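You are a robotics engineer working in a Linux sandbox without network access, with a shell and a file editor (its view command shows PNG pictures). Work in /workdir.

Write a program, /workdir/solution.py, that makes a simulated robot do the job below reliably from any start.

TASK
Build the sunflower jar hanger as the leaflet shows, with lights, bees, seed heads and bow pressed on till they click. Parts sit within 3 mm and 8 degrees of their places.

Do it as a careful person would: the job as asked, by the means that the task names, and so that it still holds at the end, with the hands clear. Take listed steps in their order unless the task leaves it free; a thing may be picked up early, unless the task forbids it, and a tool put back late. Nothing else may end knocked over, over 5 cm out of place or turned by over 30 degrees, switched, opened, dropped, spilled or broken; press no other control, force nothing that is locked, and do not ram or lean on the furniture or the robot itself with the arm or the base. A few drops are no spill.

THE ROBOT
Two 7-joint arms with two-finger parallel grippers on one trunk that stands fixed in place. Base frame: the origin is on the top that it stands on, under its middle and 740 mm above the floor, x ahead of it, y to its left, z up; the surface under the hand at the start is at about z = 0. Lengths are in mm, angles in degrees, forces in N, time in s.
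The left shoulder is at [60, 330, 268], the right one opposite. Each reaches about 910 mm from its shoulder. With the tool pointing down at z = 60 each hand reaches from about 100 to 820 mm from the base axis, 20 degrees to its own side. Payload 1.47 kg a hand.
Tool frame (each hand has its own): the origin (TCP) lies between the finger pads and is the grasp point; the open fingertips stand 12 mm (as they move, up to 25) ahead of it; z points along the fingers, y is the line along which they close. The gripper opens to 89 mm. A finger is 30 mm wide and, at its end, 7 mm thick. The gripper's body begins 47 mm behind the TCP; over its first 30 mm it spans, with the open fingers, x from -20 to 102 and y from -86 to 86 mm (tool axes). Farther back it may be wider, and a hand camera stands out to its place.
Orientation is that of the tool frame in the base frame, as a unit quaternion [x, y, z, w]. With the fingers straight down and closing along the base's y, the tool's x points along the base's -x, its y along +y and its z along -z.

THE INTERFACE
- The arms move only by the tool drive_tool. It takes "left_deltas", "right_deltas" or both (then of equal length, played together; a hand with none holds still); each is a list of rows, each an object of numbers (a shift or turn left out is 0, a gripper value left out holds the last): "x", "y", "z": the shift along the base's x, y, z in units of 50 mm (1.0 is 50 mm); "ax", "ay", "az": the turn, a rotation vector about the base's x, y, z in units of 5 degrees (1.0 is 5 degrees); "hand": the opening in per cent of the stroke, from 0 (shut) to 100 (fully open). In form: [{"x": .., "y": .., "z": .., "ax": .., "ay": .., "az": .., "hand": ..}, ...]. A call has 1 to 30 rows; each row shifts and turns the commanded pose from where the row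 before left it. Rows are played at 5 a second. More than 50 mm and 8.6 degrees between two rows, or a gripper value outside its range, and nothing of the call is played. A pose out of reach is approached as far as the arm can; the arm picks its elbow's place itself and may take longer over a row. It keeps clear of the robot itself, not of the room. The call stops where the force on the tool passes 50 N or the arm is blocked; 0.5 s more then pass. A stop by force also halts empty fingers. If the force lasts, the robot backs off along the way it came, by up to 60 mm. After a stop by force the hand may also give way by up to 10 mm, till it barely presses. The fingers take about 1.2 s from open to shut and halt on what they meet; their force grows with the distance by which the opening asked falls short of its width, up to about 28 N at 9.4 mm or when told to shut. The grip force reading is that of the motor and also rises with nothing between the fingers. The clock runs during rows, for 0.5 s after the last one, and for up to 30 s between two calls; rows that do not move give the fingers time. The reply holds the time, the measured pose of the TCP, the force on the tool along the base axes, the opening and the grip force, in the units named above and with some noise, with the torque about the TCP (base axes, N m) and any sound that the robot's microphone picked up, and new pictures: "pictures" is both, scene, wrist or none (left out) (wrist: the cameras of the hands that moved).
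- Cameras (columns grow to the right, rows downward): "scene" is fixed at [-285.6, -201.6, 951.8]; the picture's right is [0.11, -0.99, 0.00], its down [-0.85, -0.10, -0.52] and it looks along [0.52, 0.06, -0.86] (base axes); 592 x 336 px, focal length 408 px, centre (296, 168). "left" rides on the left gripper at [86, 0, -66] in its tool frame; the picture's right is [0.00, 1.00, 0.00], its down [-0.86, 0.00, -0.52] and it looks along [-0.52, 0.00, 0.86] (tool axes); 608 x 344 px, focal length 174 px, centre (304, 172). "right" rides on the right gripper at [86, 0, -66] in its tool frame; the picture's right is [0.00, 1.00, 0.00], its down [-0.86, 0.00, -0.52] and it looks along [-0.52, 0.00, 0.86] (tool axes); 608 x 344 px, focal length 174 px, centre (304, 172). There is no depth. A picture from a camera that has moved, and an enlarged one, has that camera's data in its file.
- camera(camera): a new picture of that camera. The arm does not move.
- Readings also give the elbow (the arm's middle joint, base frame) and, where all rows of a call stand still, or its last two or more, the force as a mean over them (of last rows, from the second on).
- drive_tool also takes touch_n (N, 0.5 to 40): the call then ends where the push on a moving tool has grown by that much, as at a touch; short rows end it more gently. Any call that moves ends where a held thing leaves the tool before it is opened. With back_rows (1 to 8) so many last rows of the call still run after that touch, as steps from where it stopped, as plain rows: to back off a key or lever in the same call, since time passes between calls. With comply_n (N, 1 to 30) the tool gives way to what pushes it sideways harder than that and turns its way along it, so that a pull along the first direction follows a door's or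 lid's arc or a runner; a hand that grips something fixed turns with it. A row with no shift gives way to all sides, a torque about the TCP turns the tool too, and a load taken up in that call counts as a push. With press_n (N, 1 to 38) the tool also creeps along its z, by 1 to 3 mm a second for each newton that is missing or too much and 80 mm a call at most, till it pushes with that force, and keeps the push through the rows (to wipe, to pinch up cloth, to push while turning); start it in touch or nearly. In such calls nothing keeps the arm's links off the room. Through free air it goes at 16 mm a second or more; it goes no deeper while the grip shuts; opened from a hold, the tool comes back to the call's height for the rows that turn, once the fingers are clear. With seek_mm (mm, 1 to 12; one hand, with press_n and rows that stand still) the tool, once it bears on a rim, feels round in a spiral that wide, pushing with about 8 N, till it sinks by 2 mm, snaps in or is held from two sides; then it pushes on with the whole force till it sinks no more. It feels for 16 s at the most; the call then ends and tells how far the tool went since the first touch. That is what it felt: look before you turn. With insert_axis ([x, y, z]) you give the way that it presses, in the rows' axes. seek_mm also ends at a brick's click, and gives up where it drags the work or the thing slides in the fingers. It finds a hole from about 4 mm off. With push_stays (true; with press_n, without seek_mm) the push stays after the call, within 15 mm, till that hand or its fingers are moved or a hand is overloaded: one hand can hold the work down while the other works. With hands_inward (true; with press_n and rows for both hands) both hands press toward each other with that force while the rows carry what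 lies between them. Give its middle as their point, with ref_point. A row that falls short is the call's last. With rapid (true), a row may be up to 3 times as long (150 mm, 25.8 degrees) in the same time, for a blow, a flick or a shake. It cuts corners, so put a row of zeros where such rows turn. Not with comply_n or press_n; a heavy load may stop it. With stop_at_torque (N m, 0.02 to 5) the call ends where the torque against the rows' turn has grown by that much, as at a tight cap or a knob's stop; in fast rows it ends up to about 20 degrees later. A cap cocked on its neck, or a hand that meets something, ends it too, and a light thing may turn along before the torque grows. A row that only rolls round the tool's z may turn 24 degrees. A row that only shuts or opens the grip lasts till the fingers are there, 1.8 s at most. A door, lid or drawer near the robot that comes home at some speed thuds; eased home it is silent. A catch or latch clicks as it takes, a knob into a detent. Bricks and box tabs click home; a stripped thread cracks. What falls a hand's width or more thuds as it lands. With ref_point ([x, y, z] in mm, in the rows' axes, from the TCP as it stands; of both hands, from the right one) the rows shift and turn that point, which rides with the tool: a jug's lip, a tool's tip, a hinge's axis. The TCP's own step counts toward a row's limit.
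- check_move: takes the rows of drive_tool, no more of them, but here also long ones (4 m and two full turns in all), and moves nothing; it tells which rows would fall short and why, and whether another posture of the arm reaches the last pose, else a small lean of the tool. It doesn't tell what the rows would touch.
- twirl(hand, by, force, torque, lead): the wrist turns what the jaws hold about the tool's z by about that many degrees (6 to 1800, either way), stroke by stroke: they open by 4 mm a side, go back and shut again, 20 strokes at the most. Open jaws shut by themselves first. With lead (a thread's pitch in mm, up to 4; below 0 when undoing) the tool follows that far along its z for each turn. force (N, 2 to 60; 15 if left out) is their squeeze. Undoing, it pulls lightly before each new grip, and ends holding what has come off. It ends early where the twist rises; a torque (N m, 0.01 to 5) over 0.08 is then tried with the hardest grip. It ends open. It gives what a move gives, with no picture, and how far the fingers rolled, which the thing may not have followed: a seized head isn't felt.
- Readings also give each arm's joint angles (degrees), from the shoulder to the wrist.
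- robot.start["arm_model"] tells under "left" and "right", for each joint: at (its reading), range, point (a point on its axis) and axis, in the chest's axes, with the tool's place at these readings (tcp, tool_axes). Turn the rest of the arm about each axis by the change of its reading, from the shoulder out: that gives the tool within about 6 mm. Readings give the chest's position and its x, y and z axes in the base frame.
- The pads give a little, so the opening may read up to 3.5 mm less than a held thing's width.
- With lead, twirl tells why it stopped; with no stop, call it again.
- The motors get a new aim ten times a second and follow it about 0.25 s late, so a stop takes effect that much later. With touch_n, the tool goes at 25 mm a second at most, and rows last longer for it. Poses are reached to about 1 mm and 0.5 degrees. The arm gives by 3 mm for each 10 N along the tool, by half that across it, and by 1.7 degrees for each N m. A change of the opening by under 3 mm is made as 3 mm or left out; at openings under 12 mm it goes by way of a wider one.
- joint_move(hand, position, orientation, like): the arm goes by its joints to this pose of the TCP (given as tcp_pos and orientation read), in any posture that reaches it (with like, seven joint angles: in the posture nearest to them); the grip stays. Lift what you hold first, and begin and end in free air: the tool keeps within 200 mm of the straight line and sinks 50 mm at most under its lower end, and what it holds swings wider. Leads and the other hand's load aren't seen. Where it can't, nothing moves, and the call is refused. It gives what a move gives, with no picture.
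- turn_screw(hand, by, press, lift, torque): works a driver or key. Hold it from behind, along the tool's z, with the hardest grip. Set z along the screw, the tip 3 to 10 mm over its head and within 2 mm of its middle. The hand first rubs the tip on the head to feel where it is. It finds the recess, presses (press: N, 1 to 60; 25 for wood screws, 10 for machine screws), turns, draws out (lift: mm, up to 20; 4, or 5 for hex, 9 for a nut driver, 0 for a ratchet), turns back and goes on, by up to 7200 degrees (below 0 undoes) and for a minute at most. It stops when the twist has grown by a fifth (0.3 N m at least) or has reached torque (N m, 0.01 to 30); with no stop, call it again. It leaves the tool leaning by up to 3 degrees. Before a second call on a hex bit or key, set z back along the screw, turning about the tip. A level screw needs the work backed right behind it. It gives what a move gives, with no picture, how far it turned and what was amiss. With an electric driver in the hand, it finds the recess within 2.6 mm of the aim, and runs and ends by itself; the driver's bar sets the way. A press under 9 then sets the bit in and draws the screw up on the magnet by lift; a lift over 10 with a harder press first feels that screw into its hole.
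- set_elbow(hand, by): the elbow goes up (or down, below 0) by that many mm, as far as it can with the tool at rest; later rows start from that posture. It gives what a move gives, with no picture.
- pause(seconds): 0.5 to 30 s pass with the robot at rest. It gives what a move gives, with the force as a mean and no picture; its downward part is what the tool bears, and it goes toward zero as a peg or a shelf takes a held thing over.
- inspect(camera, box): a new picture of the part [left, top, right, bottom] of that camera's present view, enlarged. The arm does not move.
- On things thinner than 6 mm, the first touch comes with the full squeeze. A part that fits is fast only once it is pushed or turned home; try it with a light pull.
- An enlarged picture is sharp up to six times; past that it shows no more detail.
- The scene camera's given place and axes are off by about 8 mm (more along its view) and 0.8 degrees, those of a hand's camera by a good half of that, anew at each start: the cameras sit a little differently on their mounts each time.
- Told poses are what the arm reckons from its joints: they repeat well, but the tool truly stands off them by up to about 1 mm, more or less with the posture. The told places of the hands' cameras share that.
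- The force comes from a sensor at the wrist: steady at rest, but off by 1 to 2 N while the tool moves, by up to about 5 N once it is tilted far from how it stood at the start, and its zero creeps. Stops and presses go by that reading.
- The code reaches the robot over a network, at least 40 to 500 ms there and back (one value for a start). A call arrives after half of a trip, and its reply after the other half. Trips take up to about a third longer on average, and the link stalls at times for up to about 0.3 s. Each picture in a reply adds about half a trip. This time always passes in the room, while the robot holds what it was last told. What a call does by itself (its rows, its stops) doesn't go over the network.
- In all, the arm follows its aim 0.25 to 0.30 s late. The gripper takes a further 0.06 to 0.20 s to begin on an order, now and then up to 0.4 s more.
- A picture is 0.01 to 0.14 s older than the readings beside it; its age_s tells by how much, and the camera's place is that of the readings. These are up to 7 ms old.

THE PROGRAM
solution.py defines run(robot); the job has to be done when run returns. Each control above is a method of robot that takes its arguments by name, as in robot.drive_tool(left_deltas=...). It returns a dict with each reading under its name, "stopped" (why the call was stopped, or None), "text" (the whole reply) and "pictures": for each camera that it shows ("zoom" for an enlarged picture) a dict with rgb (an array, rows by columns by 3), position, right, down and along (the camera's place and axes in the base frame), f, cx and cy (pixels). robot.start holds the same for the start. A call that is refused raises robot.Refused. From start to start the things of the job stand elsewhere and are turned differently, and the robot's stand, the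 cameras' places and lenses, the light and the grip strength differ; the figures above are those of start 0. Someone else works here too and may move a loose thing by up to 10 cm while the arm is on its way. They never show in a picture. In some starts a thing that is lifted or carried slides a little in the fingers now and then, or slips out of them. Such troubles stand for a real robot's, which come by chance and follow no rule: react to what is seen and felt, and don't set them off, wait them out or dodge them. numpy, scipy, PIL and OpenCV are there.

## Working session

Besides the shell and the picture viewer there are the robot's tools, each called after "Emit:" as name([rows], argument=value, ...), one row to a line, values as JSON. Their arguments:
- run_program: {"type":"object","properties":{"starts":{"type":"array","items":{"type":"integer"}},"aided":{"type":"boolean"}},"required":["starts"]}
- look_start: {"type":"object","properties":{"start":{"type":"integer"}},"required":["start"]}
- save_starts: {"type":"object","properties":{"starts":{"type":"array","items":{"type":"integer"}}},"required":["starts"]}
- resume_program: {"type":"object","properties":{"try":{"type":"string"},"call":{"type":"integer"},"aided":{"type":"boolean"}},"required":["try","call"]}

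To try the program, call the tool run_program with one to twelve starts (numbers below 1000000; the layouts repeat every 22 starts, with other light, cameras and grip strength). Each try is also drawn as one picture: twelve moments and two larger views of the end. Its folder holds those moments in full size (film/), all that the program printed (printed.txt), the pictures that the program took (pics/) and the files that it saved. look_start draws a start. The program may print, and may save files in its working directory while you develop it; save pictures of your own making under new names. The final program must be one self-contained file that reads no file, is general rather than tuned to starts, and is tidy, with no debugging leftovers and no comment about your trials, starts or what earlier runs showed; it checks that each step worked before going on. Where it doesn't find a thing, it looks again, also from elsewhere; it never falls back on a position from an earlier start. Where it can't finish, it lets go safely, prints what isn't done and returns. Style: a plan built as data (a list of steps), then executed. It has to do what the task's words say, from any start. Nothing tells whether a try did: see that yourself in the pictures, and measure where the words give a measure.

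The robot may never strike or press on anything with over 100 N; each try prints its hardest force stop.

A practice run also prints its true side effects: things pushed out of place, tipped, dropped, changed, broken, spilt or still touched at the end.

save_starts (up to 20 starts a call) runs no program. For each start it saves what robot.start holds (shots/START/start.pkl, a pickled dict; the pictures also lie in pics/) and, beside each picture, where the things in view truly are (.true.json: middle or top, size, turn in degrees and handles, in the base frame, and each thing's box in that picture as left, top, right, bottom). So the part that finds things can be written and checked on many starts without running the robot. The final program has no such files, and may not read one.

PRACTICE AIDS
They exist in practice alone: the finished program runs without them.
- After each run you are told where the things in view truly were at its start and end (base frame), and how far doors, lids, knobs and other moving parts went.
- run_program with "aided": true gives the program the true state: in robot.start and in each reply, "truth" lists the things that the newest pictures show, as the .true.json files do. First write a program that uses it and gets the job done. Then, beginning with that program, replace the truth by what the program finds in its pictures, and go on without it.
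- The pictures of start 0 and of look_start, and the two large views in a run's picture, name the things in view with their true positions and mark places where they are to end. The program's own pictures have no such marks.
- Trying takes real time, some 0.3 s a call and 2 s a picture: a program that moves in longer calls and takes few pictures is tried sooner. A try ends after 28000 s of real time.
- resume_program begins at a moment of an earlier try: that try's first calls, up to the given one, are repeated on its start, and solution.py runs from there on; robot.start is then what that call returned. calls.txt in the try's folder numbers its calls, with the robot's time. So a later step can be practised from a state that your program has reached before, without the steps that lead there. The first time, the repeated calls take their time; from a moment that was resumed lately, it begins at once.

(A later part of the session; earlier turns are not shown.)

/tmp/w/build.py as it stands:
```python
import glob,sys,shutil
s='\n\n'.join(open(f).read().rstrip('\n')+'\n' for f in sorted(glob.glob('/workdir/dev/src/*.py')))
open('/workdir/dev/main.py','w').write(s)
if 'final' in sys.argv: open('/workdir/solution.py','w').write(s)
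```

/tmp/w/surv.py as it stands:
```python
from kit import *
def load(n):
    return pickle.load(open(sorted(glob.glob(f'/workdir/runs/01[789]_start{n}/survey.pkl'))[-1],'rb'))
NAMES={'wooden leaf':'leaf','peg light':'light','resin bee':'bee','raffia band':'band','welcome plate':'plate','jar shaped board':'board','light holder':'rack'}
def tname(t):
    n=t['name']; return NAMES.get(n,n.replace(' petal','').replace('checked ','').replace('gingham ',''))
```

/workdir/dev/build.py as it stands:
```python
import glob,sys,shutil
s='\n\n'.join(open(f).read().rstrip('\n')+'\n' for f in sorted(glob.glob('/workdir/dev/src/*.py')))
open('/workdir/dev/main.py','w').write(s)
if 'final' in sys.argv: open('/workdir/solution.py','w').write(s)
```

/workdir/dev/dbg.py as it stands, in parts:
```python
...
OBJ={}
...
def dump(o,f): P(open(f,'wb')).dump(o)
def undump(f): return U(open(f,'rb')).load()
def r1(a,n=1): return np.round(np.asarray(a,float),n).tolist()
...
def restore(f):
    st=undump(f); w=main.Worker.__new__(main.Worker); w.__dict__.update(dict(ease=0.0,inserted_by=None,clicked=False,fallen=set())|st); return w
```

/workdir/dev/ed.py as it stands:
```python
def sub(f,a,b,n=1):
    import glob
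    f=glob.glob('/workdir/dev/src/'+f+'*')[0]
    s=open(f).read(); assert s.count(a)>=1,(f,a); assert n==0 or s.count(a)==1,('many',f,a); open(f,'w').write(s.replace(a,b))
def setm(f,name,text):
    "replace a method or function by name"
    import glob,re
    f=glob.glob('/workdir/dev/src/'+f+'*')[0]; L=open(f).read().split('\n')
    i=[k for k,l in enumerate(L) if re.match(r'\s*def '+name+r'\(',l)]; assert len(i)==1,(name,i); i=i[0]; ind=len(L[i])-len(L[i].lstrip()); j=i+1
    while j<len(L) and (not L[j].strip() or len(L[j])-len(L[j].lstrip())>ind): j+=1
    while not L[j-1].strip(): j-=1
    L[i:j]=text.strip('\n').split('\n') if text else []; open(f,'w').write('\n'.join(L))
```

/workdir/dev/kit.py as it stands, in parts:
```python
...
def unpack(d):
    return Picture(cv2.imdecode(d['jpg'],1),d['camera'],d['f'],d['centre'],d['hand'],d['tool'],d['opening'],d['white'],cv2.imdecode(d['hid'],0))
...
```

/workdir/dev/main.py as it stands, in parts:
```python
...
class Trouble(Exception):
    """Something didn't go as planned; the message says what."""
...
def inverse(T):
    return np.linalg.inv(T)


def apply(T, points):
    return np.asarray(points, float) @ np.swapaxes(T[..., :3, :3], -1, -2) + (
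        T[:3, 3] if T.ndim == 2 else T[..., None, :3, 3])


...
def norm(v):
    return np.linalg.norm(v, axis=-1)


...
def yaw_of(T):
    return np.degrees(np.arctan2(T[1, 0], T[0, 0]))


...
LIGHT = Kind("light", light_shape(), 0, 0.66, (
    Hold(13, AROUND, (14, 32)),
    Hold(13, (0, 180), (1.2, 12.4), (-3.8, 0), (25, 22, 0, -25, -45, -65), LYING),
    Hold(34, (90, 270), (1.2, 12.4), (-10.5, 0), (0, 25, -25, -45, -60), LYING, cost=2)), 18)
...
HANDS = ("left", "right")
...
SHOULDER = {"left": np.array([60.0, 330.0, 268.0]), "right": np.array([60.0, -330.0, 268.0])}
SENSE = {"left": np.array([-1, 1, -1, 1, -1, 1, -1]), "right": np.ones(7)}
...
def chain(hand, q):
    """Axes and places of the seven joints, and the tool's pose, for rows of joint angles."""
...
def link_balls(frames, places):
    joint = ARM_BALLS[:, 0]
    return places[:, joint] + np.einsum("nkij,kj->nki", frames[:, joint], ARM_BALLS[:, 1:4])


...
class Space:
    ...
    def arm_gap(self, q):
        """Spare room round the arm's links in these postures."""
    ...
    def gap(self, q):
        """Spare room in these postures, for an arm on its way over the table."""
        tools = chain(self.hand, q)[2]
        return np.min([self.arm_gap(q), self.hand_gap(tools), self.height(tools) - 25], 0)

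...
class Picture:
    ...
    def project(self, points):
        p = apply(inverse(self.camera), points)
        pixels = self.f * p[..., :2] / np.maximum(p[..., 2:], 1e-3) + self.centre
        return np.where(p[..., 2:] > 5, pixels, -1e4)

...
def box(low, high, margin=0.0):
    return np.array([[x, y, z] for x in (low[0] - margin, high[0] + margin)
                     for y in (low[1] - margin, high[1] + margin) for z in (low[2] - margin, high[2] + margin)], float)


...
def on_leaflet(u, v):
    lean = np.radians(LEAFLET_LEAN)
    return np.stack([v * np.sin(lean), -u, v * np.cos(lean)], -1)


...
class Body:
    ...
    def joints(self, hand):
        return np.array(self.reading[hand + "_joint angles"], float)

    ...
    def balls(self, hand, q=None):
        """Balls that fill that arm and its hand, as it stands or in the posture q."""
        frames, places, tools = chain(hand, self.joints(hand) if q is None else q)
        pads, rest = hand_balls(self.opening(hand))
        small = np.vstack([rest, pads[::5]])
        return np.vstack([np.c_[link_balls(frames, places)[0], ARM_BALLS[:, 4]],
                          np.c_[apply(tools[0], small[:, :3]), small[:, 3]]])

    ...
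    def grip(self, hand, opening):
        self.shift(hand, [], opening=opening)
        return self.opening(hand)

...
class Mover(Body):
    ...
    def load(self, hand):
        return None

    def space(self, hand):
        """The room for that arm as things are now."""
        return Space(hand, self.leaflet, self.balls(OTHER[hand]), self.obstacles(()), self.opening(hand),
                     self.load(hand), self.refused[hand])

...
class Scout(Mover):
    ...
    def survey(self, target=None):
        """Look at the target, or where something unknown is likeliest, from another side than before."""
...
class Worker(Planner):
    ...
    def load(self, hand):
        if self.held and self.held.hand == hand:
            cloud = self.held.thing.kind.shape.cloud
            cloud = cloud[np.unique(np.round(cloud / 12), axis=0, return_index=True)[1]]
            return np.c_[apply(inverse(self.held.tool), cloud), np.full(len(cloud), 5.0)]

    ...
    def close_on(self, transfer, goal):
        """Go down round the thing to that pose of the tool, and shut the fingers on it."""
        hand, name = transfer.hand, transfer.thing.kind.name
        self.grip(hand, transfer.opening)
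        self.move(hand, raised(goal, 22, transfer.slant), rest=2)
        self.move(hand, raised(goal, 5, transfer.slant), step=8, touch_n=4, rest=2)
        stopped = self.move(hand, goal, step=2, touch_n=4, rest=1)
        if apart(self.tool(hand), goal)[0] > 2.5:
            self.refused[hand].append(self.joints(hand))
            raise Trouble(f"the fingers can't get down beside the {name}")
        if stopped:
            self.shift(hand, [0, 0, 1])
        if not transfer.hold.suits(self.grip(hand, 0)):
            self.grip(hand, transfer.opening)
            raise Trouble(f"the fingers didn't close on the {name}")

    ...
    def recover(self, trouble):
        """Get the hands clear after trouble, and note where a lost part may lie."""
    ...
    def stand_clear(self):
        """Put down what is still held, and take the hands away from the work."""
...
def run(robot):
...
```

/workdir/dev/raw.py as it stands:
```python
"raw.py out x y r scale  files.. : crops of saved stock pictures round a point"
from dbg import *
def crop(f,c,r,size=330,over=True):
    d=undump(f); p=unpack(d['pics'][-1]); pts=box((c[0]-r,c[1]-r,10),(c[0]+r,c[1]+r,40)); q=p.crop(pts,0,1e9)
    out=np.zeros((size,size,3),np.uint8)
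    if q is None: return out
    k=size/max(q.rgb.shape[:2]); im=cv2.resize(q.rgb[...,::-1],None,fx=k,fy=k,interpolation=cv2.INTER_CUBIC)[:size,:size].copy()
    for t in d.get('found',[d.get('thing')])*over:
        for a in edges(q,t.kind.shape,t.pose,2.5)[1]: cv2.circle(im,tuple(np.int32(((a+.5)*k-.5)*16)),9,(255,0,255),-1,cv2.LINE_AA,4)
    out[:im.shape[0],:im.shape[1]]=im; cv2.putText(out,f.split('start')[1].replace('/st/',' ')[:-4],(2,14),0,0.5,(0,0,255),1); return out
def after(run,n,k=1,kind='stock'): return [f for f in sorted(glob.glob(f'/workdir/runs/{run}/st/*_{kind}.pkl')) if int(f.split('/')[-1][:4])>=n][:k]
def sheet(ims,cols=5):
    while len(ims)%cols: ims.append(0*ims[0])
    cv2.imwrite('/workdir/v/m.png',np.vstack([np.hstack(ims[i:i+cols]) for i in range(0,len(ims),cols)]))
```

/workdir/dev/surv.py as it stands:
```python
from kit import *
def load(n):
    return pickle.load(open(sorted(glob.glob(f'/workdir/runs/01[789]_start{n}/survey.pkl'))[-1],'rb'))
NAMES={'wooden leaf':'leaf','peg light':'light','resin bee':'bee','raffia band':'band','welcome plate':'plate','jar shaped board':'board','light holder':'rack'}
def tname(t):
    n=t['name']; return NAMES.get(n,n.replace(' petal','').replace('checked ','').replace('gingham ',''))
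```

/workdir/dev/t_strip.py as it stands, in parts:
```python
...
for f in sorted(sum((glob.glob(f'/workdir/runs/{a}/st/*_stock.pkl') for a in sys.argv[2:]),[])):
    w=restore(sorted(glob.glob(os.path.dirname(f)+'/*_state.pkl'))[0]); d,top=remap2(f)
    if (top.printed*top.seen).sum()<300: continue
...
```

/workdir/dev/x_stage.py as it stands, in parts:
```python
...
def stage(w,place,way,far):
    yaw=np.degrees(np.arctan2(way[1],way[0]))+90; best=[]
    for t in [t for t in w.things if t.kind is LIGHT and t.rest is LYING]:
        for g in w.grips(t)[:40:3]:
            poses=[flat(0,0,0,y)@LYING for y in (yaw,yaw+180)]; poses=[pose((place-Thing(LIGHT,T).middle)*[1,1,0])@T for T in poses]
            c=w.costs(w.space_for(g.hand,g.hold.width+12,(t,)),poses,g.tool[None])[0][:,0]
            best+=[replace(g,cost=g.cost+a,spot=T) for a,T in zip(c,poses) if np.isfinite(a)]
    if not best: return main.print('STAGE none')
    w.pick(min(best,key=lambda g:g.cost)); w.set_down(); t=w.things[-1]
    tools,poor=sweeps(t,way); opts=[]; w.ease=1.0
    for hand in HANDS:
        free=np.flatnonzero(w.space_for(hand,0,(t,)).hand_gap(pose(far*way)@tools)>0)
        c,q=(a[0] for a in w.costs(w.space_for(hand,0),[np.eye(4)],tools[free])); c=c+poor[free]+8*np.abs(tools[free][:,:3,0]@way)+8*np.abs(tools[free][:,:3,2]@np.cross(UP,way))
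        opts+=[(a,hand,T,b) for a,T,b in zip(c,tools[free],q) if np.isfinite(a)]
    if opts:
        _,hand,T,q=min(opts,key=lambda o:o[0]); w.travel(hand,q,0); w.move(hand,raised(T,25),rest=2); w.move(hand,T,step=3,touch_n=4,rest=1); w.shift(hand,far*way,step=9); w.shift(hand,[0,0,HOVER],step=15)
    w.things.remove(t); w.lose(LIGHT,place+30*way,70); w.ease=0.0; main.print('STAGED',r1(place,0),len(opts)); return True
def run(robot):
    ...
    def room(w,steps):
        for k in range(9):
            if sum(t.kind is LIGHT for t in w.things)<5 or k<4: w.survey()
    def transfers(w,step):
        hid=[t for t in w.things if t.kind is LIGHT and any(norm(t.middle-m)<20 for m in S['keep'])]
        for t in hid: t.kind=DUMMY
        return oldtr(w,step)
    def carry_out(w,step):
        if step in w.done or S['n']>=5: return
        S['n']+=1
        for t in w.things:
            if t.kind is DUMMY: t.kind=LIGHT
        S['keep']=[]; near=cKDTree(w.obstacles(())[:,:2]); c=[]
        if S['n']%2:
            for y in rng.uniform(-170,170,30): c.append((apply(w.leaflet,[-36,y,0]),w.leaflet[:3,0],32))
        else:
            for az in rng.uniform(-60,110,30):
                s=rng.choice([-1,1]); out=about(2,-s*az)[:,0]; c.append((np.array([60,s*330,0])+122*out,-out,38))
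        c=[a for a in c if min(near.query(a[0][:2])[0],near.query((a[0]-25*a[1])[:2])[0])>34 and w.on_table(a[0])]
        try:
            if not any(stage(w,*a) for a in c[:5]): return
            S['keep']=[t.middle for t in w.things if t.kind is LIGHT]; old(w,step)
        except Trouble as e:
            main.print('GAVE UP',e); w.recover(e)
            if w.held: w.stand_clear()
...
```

```bash
cd /workdir && awk -F'[][ ]' '$2+0>=1011 && $2+0<=1074' runs/044_start9/trace.txt | cut -c1-210; grep -c "TROUBLE Trouble the light can't be set down" runs/0{2,3,4}*/trace.txt | grep -v ":0"
```

```text
[1011 3335s]   picked w 34.4
[1018 3348s]   stock [258.0, 23.0] 120 cpu0 found [] unk 0 known 9
[1020 3353s]   lower F 2 left 0.1 off [0.4, 0.3] F [0.1, 0.2, -0.8]
[1023 3357s]  plan light 4 cpu1 light@[258.3, 22.5, 6.2] y90.0 l89.0 right c9.0 tilt25 open 25 ease 0.0  -> [258.0, 33.0]
[1030 3366s]   stock [258.0, 23.0] 61.55 cpu1 found ['light@[257.7, 25.5, 6.5] y89.8 l89.0 T[258.0, 22.0, 6.0] y1.0 tilt89 z[-3.0, 16.0]'] unk 0 known 10
[1036 3376s]   picked w 12.4
[1041 3382s]   stock [258.0, 33.0] 120 cpu0 found [] unk 0 known 9
[1043 3387s]   lower F 2 left 3.2 off [-0.3, 0.2] F [0.2, 0.8, -0.9]
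[1044 3389s]   lower F 4 left 3.2 off [-0.2, 0.2] F [0.1, 0.6, -1.0]
[1044 3389s] PRINT light 4: the light can't be set down
[1044 3389s] TROUBLE Trouble the light can't be set down
[1050 3394s]   stock [258.0, 33.0] 120 cpu0 found [] unk 0 known 9
[1052 3399s]   lower F 2 left 3.1 off [0.0, -0.0] F [0.5, 0.7, -0.3]
[1053 3401s]   lower F 4 left 3.1 off [0.1, -0.0] F [0.6, 0.8, -0.4]
[1053 3401s] PRINT light 4: the light can't be set down
[1053 3401s] TROUBLE Trouble the light can't be set down
[1058 3405s]   stock [195.0, -55.0] 120 cpu0 found [] unk 0 known 9
[1060 3410s]   lower F 2 left 2.9 off [0.2, 1.0] F [-0.1, 0.7, -1.1]
[1063 3414s]  plan light 4 cpu0 light@[195.1, -54.8, 17.1] y-120.0 l0.0 right c3.1 tilt0 open 25 ease 0.0  
[1068 3420s]   stock [195.0, -55.0] 61.55 cpu1 found ['light@[194.6, -53.3, 17.1] y1.2 l0.0 T[195.0, -55.0, 17.0] y-165.0 tilt0 z[0.0, 35.0]'] unk 0 known 10
[1074 3430s]   picked w 12.4
runs/021_start15/trace.txt:10
runs/021_start16/trace.txt:10
runs/021_start8/trace.txt:10
runs/021_start9/trace.txt:10
runs/024_start5/trace.txt:1
runs/026_start18/trace.txt:1
runs/033_start7/trace.txt:10
runs/040_start1/trace.txt:2
runs/044_start9/trace.txt:2
```

```bash
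cd /workdir/dev && cat > t_tmp.py <<'E'
from ed import *
sub('90','''            self.grip(hand, transfer.opening)
            raise Trouble(f"the fingers didn't close''','''            self.refused[hand].append(self.joints(hand))
            self.grip(hand, transfer.opening)
            raise Trouble(f"the fingers didn't close''')
E
python3 t_tmp.py && python3 build.py && python3 - <<'E'
s=open('/workdir/dev/x_stage.py').read()
s=s.replace("if S['n']%2:","if True:").replace("w.leaflet[:3,0],32))","w.leaflet[:3,0],43))").replace("range(9)","range(12)").replace("S['n']>=5","S['n']>=4").replace("w.ease=1.0","w.ease=1.3")
s=s.replace("""        hid=[t for t in w.things if t.kind is LIGHT and any(norm(t.middle-m)<20 for m in S['keep'])]""","""        hid=[t for t in w.things if t.kind is LIGHT and any(norm(t.middle-m)<20 for m in S['keep'])]""")
s=s.replace("""            if not any(stage(w,*a) for a in c[:5]): return""","""            def st(a):
                try: return stage(w,*a)
                except Trouble as e:
                    w.recover(e)
                    if w.held: w.stand_clear()
                    w.survey()
            if not any(st(a) for a in c[:5]): return""")
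open('/workdir/dev/x_stage.py','w').write(s)
E
cd ..; cp dev/x_stage.py solution.py
```

```text
(no output)
```

Emit:
run_program(starts=[5,3], aided=true)

```text
start 5: the program ran to its end; ended at 2179 s after 1406 calls; force stops 0; side effects: none; picture: runs/046_start5/film.png
truly, at the start (base frame, mm): jar shaped board middle [362.0, -189.0, 27.0], turned -90.0 degrees; wooden leaf middle [140.0, -206.0, 5.0], turned 6.0 degrees; large orange petal ring middle [257.0, -552.0, 6.0], turned -7.0 degrees; large yellow petal ring middle [631.0, -593.0, 6.0], turned 133.0 degrees; small orange petal ring middle [353.0, -715.0, 6.0], turned -84.0 degrees; small yellow petal ring middle [431.0, -440.0, 6.0], turned -30.0 degrees; raffia band middle [437.0, 28.0, 6.0], turned -94.0 degrees; welcome plate middle [280.0, 340.0, 5.0], turned 134.0 degrees; peg light middle [451.0, 262.0, 6.0], turned -21.0 degrees; peg light middle [197.0, 237.0, 6.0], turned 65.0 degrees; peg light middle [128.0, 30.0, 6.0], turned -147.0 degrees; peg light middle [621.0, 69.0, 6.0], turned 6.0 degrees; peg light middle [506.0, 166.0, 6.0], turned 120.0 degrees; resin bee middle [433.0, 131.0, 7.0], turned 76.0 degrees; resin bee middle [405.0, 358.0, 7.0], turned 0.0 degrees; resin bee middle [324.0, 55.0, 7.0], turned 18.0 degrees
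truly, at the end (base frame, mm): jar shaped board middle [362.0, -189.0, 27.0], turned -90.0 degrees; wooden leaf middle [146.0, -667.0, 5.0], turned -169.0 degrees; wooden leaf middle [150.0, -411.0, 5.0], turned -74.0 degrees; wooden leaf middle [140.0, -206.0, 5.0], turned 6.0 degrees; large orange petal ring middle [257.0, -552.0, 6.0], turned -7.0 degrees; large yellow petal ring middle [631.0, -593.0, 6.0], turned 133.0 degrees; small orange petal ring middle [353.0, -715.0, 6.0], turned -84.0 degrees; small yellow petal ring middle [431.0, -440.0, 6.0], turned -30.0 degrees; raffia band middle [437.0, 28.0, 6.0], turned -94.0 degrees; welcome plate middle [280.0, 340.0, 5.0], turned 134.0 degrees; peg light middle [541.0, -49.0, 6.0], turned 6.0 degrees; peg light middle [446.0, -142.0, 21.0], turned -105.0 degrees; peg light middle [128.0, 30.0, 6.0], turned -147.0 degrees; peg light middle [621.0, 69.0, 6.0], turned 6.0 degrees; peg light middle [452.0, -235.0, 21.0], turned -161.0 degrees; resin bee middle [433.0, 131.0, 7.0], turned 76.0 degrees
Not done: light 3, light 4, light 5

start 3: the program ran to its end; ended at 4393 s after 2568 calls; force stops 1, the hardest at 63 N; side effects: none; picture: runs/046_start3/film.png
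truly, at the start (base frame, mm): jar shaped board middle [364.0, -181.0, 27.0], turned -45.0 degrees; wooden leaf middle [693.0, -409.0, 5.0], turned -96.0 degrees; wooden leaf middle [572.0, -181.0, 5.0], turned 157.0 degrees; wooden leaf middle [731.0, -509.0, 5.0], turned -155.0 degrees; large orange petal ring middle [525.0, -368.0, 6.0], turned -34.0 degrees; large yellow petal ring middle [782.0, -282.0, 6.0], turned -161.0 degrees; small orange petal ring middle [533.0, -560.0, 6.0], turned 41.0 degrees; small yellow petal ring middle [850.0, -440.0, 6.0], turned -124.0 degrees; raffia band middle [208.0, -25.0, 6.0], turned -47.0 degrees; welcome plate middle [103.0, -105.0, 5.0], turned 40.0 degrees; peg light middle [301.0, 158.0, 6.0], turned 45.0 degrees; peg light middle [124.0, 34.0, 6.0], turned -91.0 degrees; peg light middle [467.0, -32.0, 6.0], turned 53.0 degrees; peg light middle [417.0, 8.0, 6.0], turned -176.0 degrees; resin bee middle [41.0, 160.0, 7.0], turned -49.0 degrees; resin bee middle [175.0, -342.0, 7.0], turned 42.0 degrees
truly, at the end (base frame, mm): jar shaped board middle [364.0, -181.0, 27.0], turned -45.0 degrees; wooden leaf middle [693.0, -409.0, 5.0], turned -96.0 degrees; wooden leaf middle [572.0, -181.0, 5.0], turned 157.0 degrees; wooden leaf middle [731.0, -509.0, 5.0], turned -155.0 degrees; large orange petal ring middle [525.0, -368.0, 6.0], turned -34.0 degrees; large yellow petal ring middle [782.0, -282.0, 6.0], turned -161.0 degrees; small orange petal ring middle [533.0, -560.0, 6.0], turned 41.0 degrees; small yellow petal ring middle [850.0, -440.0, 6.0], turned -124.0 degrees; raffia band middle [208.0, -25.0, 6.0], turned -47.0 degrees; welcome plate middle [103.0, -105.0, 5.0], turned 40.0 degrees; peg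 light middle [460.0, -148.0, 21.0], turned 174.0 degrees; peg light middle [509.0, -36.0, 6.0], turned -172.0 degrees; peg light middle [466.0, 9.0, 6.0], turned -136.0 degrees; peg light middle [448.0, -15.0, 6.0], turned 56.0 degrees; peg light middle [567.0, -94.0, 6.0], turned -136.0 degrees; resin bee middle [184.0, 189.0, 7.0], turned 149.0 degrees
Not done: light 1, light 3, light 4, light 5
```

```bash
cd /workdir; for r in 046_start5 046_start3; do echo == $r; grep -E "plan light . cpu[0-9]+ light|SWEEP|TROUBLE|PRESS|STAGE|GAVE|END" runs/$r/trace.txt | sed -E 's/light@//; s/ cpu[0-9]+//; s/ease 1.3//; s/\.0\b//g' | cut -c1-150 | head -64; done; grep -n -i "stopped" runs/046_start3/log.txt | grep -E "6[0-9] N" | cut -c1-400
```

```text
== 046_start5
[154 199s] PRINT STAGED [499, -48, 0] 1168
[196 246s]  plan light 1 [531, -46.9, 6.5] y-81.5 l89 right c16.1 tilt58 open 46 ease 1  -> [246, 168]
[218 296s]  plan light 1 [263.2, 168.3, 6.2] y0 l89 right c8.3 tilt25 open 25 ease 0  -> [214, 78]
[243 336s]  plan light 1 [214, 78.1, 17.1] y150 l0 right c1 tilt0 open 25 ease 0  
[277 384s]   PRESS light 1 right clicks 1 maxF 19
[309 435s] PRINT STAGED [499, -58, 0] 986
[354 478s]  plan light 2 [532.8, -60.4, 6.5] y90.7 l89 right c16.3 tilt58 open 46 ease 1  -> [288, 162]
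[369 518s] TROUBLE Dropped the part slipped out of the fingers
[386 529s]  plan light 2 [346.7, 5.7, 6.5] y23.9 l89 right c8.7 tilt25 open 25 ease 0  -> [214, 78]
[423 585s]  plan light 2 [214, 78.1, 17.1] y150 l0 right c0.8 tilt0 open 25 ease 0  
[456 643s]   PRESS light 2 right clicks 1 maxF 18
[488 695s] PRINT STAGED [498, -37, 0] 1138
[502 700s]  plan light 4 [532.8, -35.8, 6.5] y-87.9 l89 right c15.6 tilt58 open 46 ease 1  -> [246, 138]
[514 730s] TROUBLE Trouble the fingers didn't close on the light
[515 732s]  plan light 4 [533.1, -36.1, 6.5] y-88.5 l89 left c18.2 tilt58 open 46 ease 1  -> [558, 163]
[530 762s] TROUBLE Trouble the light isn't where it was
[738 990s]  plan light 4 [537.5, -65.5, 16.4] y-42.9 l46.2 right c12 tilt54 open 20 ease 1  
[746 1016s] TROUBLE Trouble the light isn't where it was
[976 1268s] TROUBLE Missing no light can be found that a hand can take
[1115 1427s]   SWEEP [540.2, -49.2, 6.5] y-80.1 l89 None 
[1130 1471s]   SWEEP [541.1, -49.7, 6.5] y-80.4 l89 None 
[1147 1516s]   SWEEP [541.1, -49.7, 6.5] y-80.4 l89 None 
[1160 1556s]   SWEEP [541.8, -48.8, 6.5] y-80.4 l89 None 
[1172 1594s]   SWEEP [541.8, -48.8, 6.5] y-80.4 l89 None 
[1186 1634s] TROUBLE Missing no light can be found that a hand can take
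[1218 1671s]   SWEEP [540.8, -49.7, 6.5] y-80.4 l89 None 
[1233 1709s]   SWEEP [541, -49.9, 6.5] y-79.8 l89 None 
[1247 1748s]   SWEEP [541, -49.6, 6.5] y-80.4 l89 None 
[1260 1792s]   SWEEP [541, -49.6, 6.5] y-80.4 l89 None 
[1274 1831s]   SWEEP [541.7, -48.7, 6.5] y-80.4 l89 None 
[1289 1869s]   SWEEP [541.7, -48.7, 6.5] y-80.4 l89 None 
[1307 1911s]   SWEEP [541, -49, 6.5] y-80.4 l89 None 
[1325 1958s]   SWEEP [541, -49, 6.5] y-80.4 l89 None 
[1341 2000s]   SWEEP [541, -49.6, 6.5] y-80.4 l89 None 
[1351 2040s]   SWEEP [541, -49.6, 6.5] y-80.4 l89 None 
[1366 2078s]   SWEEP [541.2, -49.7, 6.5] y-80.5 l89 None 
[1383 2122s]   SWEEP [541.2, -49.7, 6.5] y-80.5 l89 None 
[1399 2166s] TROUBLE Missing no light can be found that a hand can take
[1399 2166s] PRINT GAVE UP the light 4 can't be fitted
[1399 2166s] TROUBLE Trouble the light 4 can't be fitted
[1401 2179s] END real 2747
== 046_start3
[153 162s] PRINT STAGED [536, -121, 0] 877
[206 231s]   SWEEP [563, -96.5, 6.5] y-43.7 l89 ('right', [575.4, -133.6, 28.5], 'z', [0.57, -0.03, -0.82], [-63.6, 63.6, 0]) 
[230 288s]   SWEEP [552.2, -88.2, 6.5] y-33.5 l89 ('right', [566.4, -122.9, 28.5], 'z', [0.57, -0.03, -0.82], [-63.6, 63.6, 0]) 
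[250 343s]   SWEEP [535.6, -71.5, 6.5] y-32.7 l89 ('right', [560.5, -115.5, 26.9], 'z', [-0.37, 0.74, -0.56], [-63.6, 63.6, 0]) 
[273 398s]   SWEEP [531.3, -65.9, 6.5] y-36.5 l89 ('right', [552.5, -114.4, 27.1], 'z', [0.21, 0.8, -0.56], [-63.6, 63.6, 0]) 
[296 462s]   SWEEP [528, -59, 6.5] y-36.7 l89 ('right', [546.9, -98.8, 30.1], 'z', [0.3, 0.3, -0.91], [-63.6, 63.6, 0]) 
[316 514s]   SWEEP [514.9, -45.3, 6.5] y-37.9 l89 ('right', [537.4, -92.5, 28.5], 'z', [-0.03, 0.57, -0.82], [-63.6, 63.6, 0]) 
[339 564s]   SWEEP [513.1, -41.1, 6.5] y-38.8 l89 None 
[351 597s]   SWEEP [513.1, -41.1, 6.5] y-38.8 l89 None 
[366 627s]   SWEEP [513, -41.1, 6.5] y-38.8 l89 None 
[382 670s]   SWEEP [513, -41.1, 6.5] y-38.8 l89 None 
[395 696s]   SWEEP [512.3, -42.8, 6.5] y-39.1 l89 ('left', [524.6, -79.8, 28.5], 'z', [0.57, -0.03, -0.82], [-63.6, 63.6, 0]) 
[421 766s] TROUBLE Trouble the other isn't where it was
[441 796s] TROUBLE Trouble the left arm was stopped on its way: it fell short
[450 811s] TROUBLE Trouble the other isn't where it was
[475 841s] TROUBLE Trouble the other isn't where it was
[502 879s] TROUBLE Trouble the other isn't where it was
[531 917s] TROUBLE Trouble the other isn't where it was
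[559 952s] TROUBLE Trouble the other isn't where it was
[584 984s] TROUBLE Trouble the left arm was stopped on its way: stopped (left hand): the force on the tool passed its limit at 63 N (the readings are 
[594 998s] TROUBLE Trouble the other isn't where it was
[623 1037s] TROUBLE Trouble the other isn't where it was
[653 1079s] TROUBLE Trouble the other isn't where it was
[684 1126s] TROUBLE Trouble the other isn't where it was
[705 1156s] TROUBLE Trouble the other isn't where it was
[731 1191s] TROUBLE Trouble the other isn't where it was
[760 1230s] TROUBLE Trouble the other isn't where it was
[791 1276s] TROUBLE Trouble the other isn't where it was
[823 1317s] TROUBLE Trouble the other isn't where it was
[846 1347s] TROUBLE Trouble the other isn't where it was
[875 1389s] TROUBLE Trouble the other isn't where it was
[900 1422s] TROUBLE Trouble the other isn't where it was
[930 1461s] TROUBLE Trouble the other isn't where it was
[930 1461s] PRINT GAVE UP the light 1 can't be fitted
[930 1461s] TROUBLE Trouble the light 1 can't be fitted
[964 1527s] PRINT STAGED [491, -73, 0] 900
[979 1532s]  plan light 2 [516.7, -50.9, 6.5] y132.5 l89 right c16.2 tilt58 open 46 ease 0.3  -> [632, -314]
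[1002 1580s]  plan light 2 [632.3, -296.9, 6.2] y90 l89 right c9.1 tilt22 open 25 ease 0  -> [632, -286]
[1010 1593s] TROUBLE Trouble there is no room for the fingers round the light
[1010 1593s]  plan light 2 [642.3, -295.8, 6.5] y88.3 l89 right c4.6 tilt0 open 25 ease 0  -> [632, -314]
[1031 1622s]  plan light 2 [632.3, -296.9, 6.2] y90 l89 right c7.7 tilt22 open 25 ease 0  -> [632, -286]
[1052 1652s]  plan light 2 [632.3, -286.5, 17.1] y90 l0 right c1.5 tilt0 open 25 ease 0  
[1086 1696s]   PRESS light 2 right clicks 1 maxF 18
[1118 1745s] PRINT STAGED [479, -61, 0] 831
[1164 1788s]   SWEEP [510, -35.4, 6.5] y130.9 l89 None 
[1179 1818s]   SWEEP [509.8, -35.4, 6.5] y130.6 l89 None 
[1193 1850s]   SWEEP [509.9, -35.7, 6.5] y130.9 l89 None 
[1217 1894s]   SWEEP [510, -35.3, 6.5] y131.1 l89 None 
[1234 1938s]   SWEEP [510, -35.3, 6.5] y131.1 l89 None 
[1250 1980s]   SWEEP [510.1, -35.5, 6.5] y131.3 l89 None 
[1265 2009s]   SWEEP [510.1, -35.5, 6.5] y131.3 l89 None 
[1280 2039s]   SWEEP [509.6, -35.5, 6.5] y130.5 l89 None 
[1295 2066s]   SWEEP [509.6, -35.5, 6.5] y130.5 l89 None 
[1308 2102s]   SWEEP [510.2, -35.7, 6.5] y130.7 l89 None 
[1323 2128s]   SWEEP [510, -35.9, 6.5] y130.8 l89 None 
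[1335 2159s] TROUBLE Missing no light can be found that a hand can take
[1365 2194s]   SWEEP [509.8, -35.8, 6.5] y131 l89 None 
[1380 2226s]   SWEEP [509.9, -35.7, 6.5] y130.7 l89 None 
[1394 2259s]   SWEEP [510.1, -35.7, 6.5] y131 l89 None 
[1410 2289s]   SWEEP [510.1, -35.7, 6.5] y131 l89 None 
[1422 2321s]   SWEEP [510, -35.4, 6.5] y130.7 l89 None 
[1435 2356s]   SWEEP [510, -35.4, 6.5] y130.7 l89 None 
[1451 2386s]   SWEEP [509.6, -35.4, 6.5] y130.9 l89 None 
[1465 2416s]   SWEEP [509.3, -35.3, 6.5] y130.6 l89 None 
589:584 984.0 joint_move {'hand': 'left', 'position': [289.5, 308.5, 586.4], 'like': [51.0, -51.0, -15.1, 97.8, -15.3, 104.6, -58.4]} [104.7, 616.5, 576.3] q [-16.5, -43.0, -46.8, 85.7, 8.8, 109.4, -94.8] F [-7.5, -7.1, 1.2] w 19.1 stopped (left hand): the force on the tool passed its limit at 63 N (t 
```

```bash
cd /workdir/dev && sed -n '583,591p' ../runs/046_start3/log.txt | cut -c1-330; cat > t_tmp.py <<'E'
from dbg import *
OBJ["kother"]=replace(LIGHT,name="other")
w=restore('/workdir/runs/046_start3/st/0584_trouble.pkl'); print(r1(w.leaflet[:2,3]),r1(yaw_of(w.leaflet)))
for h in HANDS:
    b=w.balls(h); r=apply(inverse(w.leaflet),b[:,:3]); k=np.argmax(r[:,0]+b[:,3]); print(h,'nearest to wall',k,r1(r[k]),b[k,3],'gap',r1(205-r[k,0]-b[k,3]),r1(w.joints(h)))
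sp=w.space('left'); print(sp.gap(w.joints('left')[None]),sp.arm_gap(w.joints('left')[None]))
E
python3 t_tmp.py; grep -h bearings ../runs/0{2[6-9],3,4}*/trace.txt | wc -l; for s in 0 3 4 5 9 13 18; do echo -n "$s: "; grep -h bearings ../runs/0{2[6-9],3,4}*_start$s/trace.txt | sed -E 's/.*leaflet (\[[^]]*\]) ([^ ]*) .*/\1 \2;/' | tr '\n' ' '; echo; done; cat t_leaflet.py
```

```text
578 None inspect {'camera': 'right', 'box': [456, 258, 608, 344]}  
579 974.1 joint_move {'hand': 'right', 'position': [438.4, -426.2, 442.9], 'like': [-14.1, -25.7, -3.9, 110.8, 7.0, 80.6, -31.4]} [438.3, -426.7, 442.9] q [-13.4, -25.8, -4.4, 110.9, 6.7, 80.3, -31.0] F [0.8, -0.3, 0.3] w 88.7  
580 976.1 joint_move {'hand': 'right', 'position': [114.9, -535.1, 588.3], 'like': [-75.0, -25.0, 0.0, 75.0, 0.0, 130.0, -31.4]} [115.1, -534.7, 588.4] q [-71.2, -25.3, -1.9, 75.3, -0.8, 129.8, -29.6] F [0.3, -0.2, 0.6] w 88.7  
581 978.8 drive_tool {'left_deltas': (1, {'hand': 22.497})} [60.8, 542.1, 588.5] q [-84.5, -25.0, -2.5, 74.9, -1.4, 130.1, -88.3] F [-0.6, -0.8, 0.2] w 20.0  
582 980.6 joint_move {'hand': 'left', 'position': [-9.1, 469.1, 643.2], 'like': [-39.5, -52.1, -13.6, 76.2, -17.2, 125.3, -75.8]} [-9.3, 469.2, 642.8] q [-65.9, -46.6, -18.0, 77.3, -2.1, 121.7, -94.5] F [-0.2, -1.1, 0.4] w 20.0  
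583 982.3 joint_move {'hand': 'left', 'position': [-82.4, 618.4, 573.1], 'like': [5.5, -79.1, -24.7, 77.5, -32.9, 120.5, -63.2]} [-82.2, 618.6, 573.1] q [-44.2, -34.6, -63.6, 78.8, 21.1, 114.5, -114.2] F [-0.4, -0.9, 0.3] w 20.0  
584 984.0 joint_move {'hand': 'left', 'position': [289.5, 308.5, 586.4], 'like': [51.0, -51.0, -15.1, 97.8, -15.3, 104.6, -58.4]} [104.7, 616.5, 576.3] q [-16.5, -43.0, -46.8, 85.7, 8.8, 109.4, -94.8] F [-7.5, -7.1, 1.2] w 19.1 stopped (left hand): the force on the tool passed its limit at 63 N (t 
585 986.4 joint_move {'hand': 'left', 'position': [0.7, 285.1, 878.4], 'like': [0.7, -56.5, -14.0, 59.8, 38.9, 96.2, -84.2]} [1.2, 284.7, 877.9] q [-1.5, -55.9, -15.7, 59.5, 41.8, 97.5, -85.1] F [-0.6, -1.8, 0.7] w 14.8  
586 988.0 joint_move {'hand': 'left', 'position': [-553.3, 204.1, 702.3], 'like': [17.9, -70.0, 18.8, 34.0, 69.1, 82.9, -73.6]} [-552.9, 204.3, 701.4] q [17.6, -70.1, 17.8, 33.9, 70.0, 83.4, -73.6] F [-0.7, -0.8, 1.2] w 14.8  
[511.7, -42.6] 43.4
left nearest to wall 20 [181.6, 794.6, 627.7] 15.0 gap 8.4 [-16.5, -43.0, -46.8, 85.7, 8.8, 109.4, -94.8]
right nearest to wall 6 [-450.3, 150.7, 556.2] 66.0 gap 589.3 [-71.1, -25.2, -1.9, 75.2, -0.9, 129.9, -29.7]
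[0.36] [21.]
54
0: [532.0, -58.6] 44.7; [532.0, -58.6] 44.7; 
3: [511.7, -42.6] 43.4; [511.7, -42.6] 43.4; [511.7, -42.6] 43.4; [511.7, -42.6] 43.4; 
4: [507.2, -40.7] 44.8; [507.2, -40.7] 44.8; 
5: [535.9, -201.0] 0.0; [535.0, -200.0] 0.2; [535.1, -200.7] 0.2; 
9: [540.4, -197.1] -2.2; [540.5, -198.1] -2.1; [540.4, -197.0] -2.0; [540.9, -196.9] -2.5; 
13: [538.9, -174.7] -3.7; [538.6, -174.4] -3.4; [538.6, -174.5] -3.6; 
18: [535.7, 199.4] 0.4; [536.1, 199.0] 0.3; [535.8, 199.8] 0.4; [536.2, 199.8] 0.2; 
import sys,time,pickle; sys.path.insert(0,'/workdir/dev')
from main import *
from mont import mont
class R: pass
ims=[];out={}
for s in range(22):
    r=R(); r.start=pickle.load(open(f'/workdir/shots/{s}/start.pkl','rb')); b=Body(r)
    P=[b.picture(d,h) for h,d in r.start['pictures'].items()]
    t=time.time(); T=find_leaflet(P); D=find_leaflet.debug
    other=[d for d in D if np.hypot(d[1]-D[0][1],d[2]-D[0][2])>25]
    print(s,'%.1f'%(time.time()-t),[float(a) for a in D[0]],[float(a) for a in other[0]] if other else '')
    out[s]=T
    if s in(0,1,18,21):
      for p in P:
        im=p.rgb[...,::-1].copy(); im[p.hidden>0]=im[p.hidden>0]*0.6+np.array([0,0,100])
        cv2.polylines(im,[p.project(apply(T,on_leaflet(np.array([-214,214,214,-214.]),np.array([0,0,306,306.])))).astype(np.int32)],True,(0,255,0)); ims.append(im)
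cv2.imwrite('/workdir/v/a.png',mont(ims,3,0.85)); pickle.dump(out,open('/workdir/dev/leaflets.pkl','wb'))grep: ../runs/04*_start0/trace.txt: No such file or directory
grep: ../runs/04*_start4/trace.txt: No such file or directory
grep: ../runs/02[6-9]*_start5/trace.txt: No such file or directory
grep: ../runs/02[6-9]*_start13/trace.txt: No such file or directory
grep: ../runs/04*_start18/trace.txt: No such file or directory
```

```bash
cd /workdir/dev && cat > t_like.py <<'E'
from dbg import *
import re
rows=[]
for f in sorted(glob.glob('/workdir/runs/0[234]*/log.txt')):
    last={}
    for l in open(f):
        m=re.match(r"(\d+) \S+ (\w+) \{'(?:hand': '(\w+)'|(left|right)_deltas).*\} \[[^]]*\] q (\[[^]]*\]) F \[[^]]*\] w \S+ ?(.*)",l)
        if not m: continue
        h=m[3] or m[4]; q=np.array(eval(m[5])); k=re.search(r"'like': (\[[^]]*\])",l)
        if k and not m[6].strip() and h in last: rows.append((f[14:-8],int(m[1]),h,last[h],np.array(eval(k[1])),q))
        last[h]=q
pickle.dump(rows,open('/tmp/like.pkl','wb'))
A,L,Q=(np.array([r[i]*SENSE[r[2]] for r in rows]) for i in (3,4,5)); dev=np.abs(L-Q).max(1)
print(len(rows),r1(np.percentile(dev,[50,90,99,99.9,100])),[(t,int((dev>t).sum())) for t in (5,10,15,25)])
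for lo,hi in ((-120,-70),(-70,-50),(-50,-35),(-35,-15),(-15,-5),(-5,5),(5,15),(15,40),(40,120)):
    k=(L[:,1]>=lo)&(L[:,1]<hi); print('q2',lo,hi,k.sum(),r1(np.percentile(dev[k],[50,90,99,100])))
for k in np.argsort(-dev)[:400:20]: print(rows[k][:3],r1(A[k],0),'like',r1(L[k],0),'got',r1(Q[k],0))
E
python3 t_like.py | sed 's/\.0//g'; grep -h -i -E "force on the tool|blocked" ../runs/0{2[6-9],3,4}*/log.txt | grep joint_move | wc -l;  grep -i -E "force on the tool|blocked" ../runs/0{2[6-9],3,4}*/log.txt | grep joint_move | cut -c1-60 | head
```

```text
12505 [1.3, 4.8, 16.4, 149.7, 241.1] [(5, 1141), (10, 284), (15, 156), (25, 71)]
q2 -120 -70 79 [4.7, 128.7, 189, 230.6]
q2 -70 -50 516 [0.8, 4.5, 94.3, 241.1]
q2 -50 -35 801 [1.3, 3.9, 6.7, 234.4]
q2 -35 -15 3112 [1.1, 4.2, 6, 156.9]
q2 -15 -5 1429 [1.4, 4, 7, 10.9]
q2 -5 5 1455 [4.4, 12.3, 22.8, 38.7]
q2 5 15 1308 [1.4, 4.2, 8.7, 15.2]
q2 15 40 3046 [1, 2.8, 4.9, 11.5]
q2 40 120 759 [1, 3.2, 4.7, 7.5]
('040_start1', 1503, 'left') [-63, -37, -14, 116, 14, 98, -111] like [-105, -60, -17, 100, -2, 142, -141] got [-62, 50, -167, 101, 0, 139, 100]
('031_start0', 690, 'left') [128, -25, 4, 75, 2, 130, 90] like [36, -57, -4, 96, 2, 86, 115] got [-62, -48, -7, 89, 71, 130, 68]
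('040_start1', 1813, 'left') [-164, -32, -55, 121, -98, -78, -13] like [-158, -65, -52, 132, -16, -31, -92] got [-173, -43, -60, 126, -45, -43, -46]
('033_start17', 815, 'right') [7, 3, 5, 125, 0, 52, 132] like [61, -1, 4, 142, 0, 39, 125] got [34, -1, 32, 142, 0, 39, 125]
('045_start9', 235, 'right') [-76, 7, -2, 113, 6, 84, 102] like [-13, -1, 8, 152, 10, 79, 74] got [-36, -1, 30, 152, 10, 79, 73]
('040_start1', 222, 'left') [-0, -6, -6, 102, 1, 85, -83] like [-40, 2, -6, 115, 2, 62, -56] got [-21, 3, -26, 115, 3, 62, -56]
('040_start9', 219, 'right') [-36, 3, 32, 134, 2, 57, 13] like [-78, -1, 16, 105, 1, 84, 13] got [-62, -1, -0, 105, 1, 83, 13]
('035_start16', 1689, 'left') [6, -9, 18, 124, 71, 33, 96] like [-43, 2, 29, 126, 107, 6, 71] got [-28, 1, 13, 126, 107, 6, 71]
('026_start2', 1331, 'right') [24, 0, 17, 137, -1, 42, -139] like [38, 1, 3, 136, -1, 43, -139] got [24, 1, 17, 137, -1, 42, -139]
('032_start19', 35, 'right') [-105, 7, -6, 93, 5, 84, -138] like [-67, -1, -3, 111, 9, 78, -138] got [-80, -1, 10, 111, 9, 78, -138]
('026_start11', 639, 'left') [129, -5, 5, 75, 0, 110, -150] like [91, 1, 2, 84, 1, 94, -150] got [104, 1, -10, 85, 1, 94, -150]
('031_start21', 1071, 'right') [9, -7, 19, 149, 51, 31, -6] like [43, 2, -7, 135, 0, 43, 37] got [30, 2, 5, 136, -0, 43, 38]
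('040_start13', 1550, 'left') [-51, 16, -1, 93, -32, 78, 108] like [12, -4, -0, 84, -16, 104, 108] got [1, -4, 10, 84, -15, 104, 107]
('021_start9', 596, 'right') [49, 1, 19, 139, -0, 40, -110] like [8, 4, 3, 135, -0, 42, -118] got [19, 4, -7, 135, 1, 42, -118]
('035_start5', 747, 'right') [56, -4, -29, 148, 24, 65, 29] like [97, 3, -46, 148, 8, 73, 97] got [87, 2, -36, 148, 8, 72, 98]
('040_start21', 1101, 'left') [-14, 27, -34, 130, -56, 62, 145] like [30, 1, -17, 102, -28, 96, 145] got [21, 1, -8, 102, -28, 96, 145]
('040_start9', 1472, 'left') [-12, 22, -12, 69, -1, 73, 129] like [16, 6, -8, 71, -1, 92, 129] got [8, 6, 1, 71, -2, 92, 130]
('040_start21', 1732, 'right') [10, -33, -6, 165, -5, 47, -94] like [-51, 6, 6, 136, -1, 38, -103] got [-42, 6, -3, 136, 0, 38, -104]
('026_start1', 713, 'right') [-69, -26, -3, 76, -1, 130, -143] like [-75, -5, 0, 75, 0, 110, -143] got [-66, -5, -8, 75, -1, 110, -143]
('026_start11', 684, 'left') [77, 2, 6, 81, 1, 97, -142] like [135, -5, 0, 75, 0, 110, -142] got [127, -5, 7, 75, 1, 110, -143]
1
../runs/046_start3/log.txt:584 984.0 joint_move {'hand': 'le
```

```bash
cd /workdir/dev && cat > t_tmp.py <<'E'
from dbg import *
rows=pickle.load(open('/tmp/like.pkl','rb'))
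A,L,Q=(np.array([r[i]*SENSE[r[2]] for r in rows]) for i in (3,4,5))
fl,pl,Tl=chain('right',L); fq,pq,Tq=chain('right',Q); geo=norm(link_balls(fl,pl)-link_balls(fq,pq)).max(1); dev=np.abs(L-Q).max(1)
print(r1(np.percentile(geo,[50,90,99,99.5])),(geo>30).sum(),(geo>60).sum())
wr=pl[:,5]-SHOULDER['right']; rad=norm(wr[:,:2]); trad=norm(Tl[:,:2,3]-SHOULDER['right'][:2])
for name,v,edges in (('wrist radius',rad,(0,40,80,120,160,200,250,900)),('tcp radius',trad,(0,60,120,160,200,250,900)),('q2',L[:,1],(-120,-80,-70,-60,-55,-50,-40,0,120))):
    print(name,[(lo,int(((v>=lo)&(v<hi)).sum()),int(((v>=lo)&(v<hi)&(geo>30)).sum())) for lo,hi in zip(edges,edges[1:])])
for k in np.argsort(-geo)[:48:2]: print(rows[k][:2],int(geo[k]),'like',r1(L[k],0),'got',r1(Q[k],0),'wr',int(rad[k]),'elbowz',int(pl[k,3,2]))
E
python3 t_tmp.py | sed 's/\.0//g'
```

```text
[2.5, 8.2, 22.1, 88.4] 79 72
wrist radius [(0, 13, 1), (40, 53, 4), (80, 116, 6), (120, 1097, 7), (160, 763, 12), (200, 1208, 12), (250, 9255, 37)]
tcp radius [(0, 12, 0), (60, 82, 12), (120, 220, 6), (160, 271, 7), (200, 1430, 17), (250, 10490, 37)]
q2 [(-120, 46, 22), (-80, 33, 13), (-70, 112, 13), (-60, 189, 10), (-55, 215, 7), (-50, 454, 4), (-40, 5658, 9), (0, 5798, 1)]
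('040_start1', 1814) 491 like [-152, -97, -48, 144, 65, 16, -171] got [-106, 30, -160, 146, 131, 120, -160] wr 252 elbowz 265
('040_start1', 1690) 452 like [-142, -103, 2, 126, 28, 58, 13] got [-40, -62, 34, 120, -75, 103, 84] wr 237 elbowz 251
('040_start1', 2725) 421 like [47, -105, 13, 126, 62, 99, -4] got [134, -60, 28, 131, -21, 64, 63] wr 258 elbowz 240
('040_start1', 1400) 396 like [-96, -97, -19, 153, -69, 84, -133] got [-172, -49, -6, 129, -168, -43, -17] wr 106 elbowz 280
('040_start3', 331) 351 like [39, -53, -30, 95, 4, 95, -118] got [-112, -32, 20, 86, 74, 147, -173] wr 213 elbowz 479
('031_start0', 690) 323 like [36, -57, -4, 96, 2, 86, 115] got [-62, -48, -7, 89, 71, 130, 68] wr 62 elbowz 472
('035_start9', 935) 275 like [7, -97, -28, 108, 29, 115, 16] got [-39, -52, -57, 99, 48, 154, -33] wr 357 elbowz 279
('046_start3', 583) 267 like [-6, -79, 25, 78, 33, 120, 63] got [44, -35, 64, 79, -21, 114, 114] wr 402 elbowz 370
('040_start1', 2705) 259 like [49, -74, -48, 108, 35, 87, 108] got [3, -25, -55, 102, 76, 132, 82] wr 345 elbowz 381
('040_start1', 1401) 249 like [-56, -76, -18, 147, 11, 48, -70] got [-95, -38, -14, 121, -128, -70, 66] wr 94 elbowz 386
('043_start3', 198) 245 like [71, -59, -5, 90, 3, 86, -102] got [4, -49, -14, 85, 59, 113, -138] wr 120 elbowz 463
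('035_start3', 1271) 233 like [-1, -78, 15, 90, -14, 86, -58] got [50, -50, 43, 85, -66, 118, -27] wr 298 elbowz 379
('035_start18', 786) 229 like [-94, -60, 11, 83, 42, 100, -7] got [-32, -45, 20, 86, -13, 88, 31] wr 179 elbowz 459
('040_start1', 1812) 213 like [-160, -74, -35, 140, 62, 45, -172] got [-164, -32, -55, 121, -98, -78, -13] wr 189 elbowz 391
('040_start3', 1047) 194 like [65, -62, 7, 95, -13, 113, 133] got [115, -53, 14, 91, -38, 131, 167] wr 126 elbowz 450
('046_start3', 1235) 189 like [123, -51, 12, 118, 9, 58, -75] got [77, -30, 29, 78, -146, -75, 87] wr 115 elbowz 491
('021_start5', 463) 186 like [-78, -32, 16, 95, -31, 81, -51] got [5, -33, -20, 90, -71, 113, -31] wr 183 elbowz 542
('040_start1', 2706) 181 like [43, -65, -53, 104, 44, 99, 108] got [14, -30, -62, 100, 71, 131, 90] wr 358 elbowz 418
('024_start5', 429) 179 like [-77, -31, 17, 95, -32, 82, -60] got [4, -32, -21, 91, -70, 112, -41] wr 191 elbowz 545
('040_start1', 2938) 177 like [2, -82, -8, 134, 29, 67, -47] got [-35, -76, -10, 130, 54, 90, -68] wr 79 elbowz 359
('025_start11', 540) 170 like [-79, -34, -24, 110, -82, 19, -31] got [-157, -23, 26, 84, -150, -25, 64] wr 233 elbowz 538
('040_start1', 2703) 155 like [76, -78, -29, 128, -9, 82, 130] got [46, -63, -26, 128, 15, 83, 105] wr 190 elbowz 374
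('040_start1', 2955) 141 like [60, -71, 43, 108, -8, 109, 133] got [84, -49, 46, 106, -24, 116, 157] wr 312 elbowz 401
('040_start1', 1615) 137 like [-60, -75, 24, 101, -2, 83, 100] got [-32, -61, 31, 100, -30, 90, 122] wr 253 elbowz 391
```

```bash
cd /workdir/dev && cat > t_tmp.py <<'E'
from dbg import *
OBJ["kother"]=replace(LIGHT,name="other")
import raw
ims=[]
def one(run,n,c,r=45):
    f=raw.after(run,n,1)[0]; d=undump(f); p=unpack(d['pics'][-1]); w=restore(sorted(glob.glob(os.path.dirname(f)+'/*_state.pkl'))[0])
    q=p.crop(box((c[0]-r,c[1]-r,0),(c[0]+r,c[1]+r,20)),0,1e9)
    if q is None: return
    k=330/max(q.rgb.shape[:2]); im=cv2.resize(q.rgb[...,::-1],None,fx=k,fy=k,interpolation=cv2.INTER_CUBIC)[:330,:330].copy()
    for v,col in ((0,(0,255,0)),(11,(255,0,0))):
        for a in q.project(apply(w.leaflet,on_leaflet(np.arange(-214,215,2.),np.full(215,v)))): cv2.circle(im,tuple(np.int32(((a+.5)*k-.5)*16)),10,col,-1,cv2.LINE_AA,4)
    e=apply(inverse(w.leaflet),p.camera[:3,3]); out=np.zeros((330,330,3),np.uint8); out[:im.shape[0],:im.shape[1]]=im; cv2.putText(out,f'{run[-2:]} {n} eye {r1(e,0)}',(2,14),0,0.45,(0,0,255),1); ims.append(out)
for n in (502,522,738,1115,1130,1147,1160): one('046_start5',n,(541,-49))
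for n in (1164,1179,1193): one('046_start3',n,(510,-35))
raw.sheet(ims,5)
E
python3 t_tmp.py
```

```text
(no output)
```

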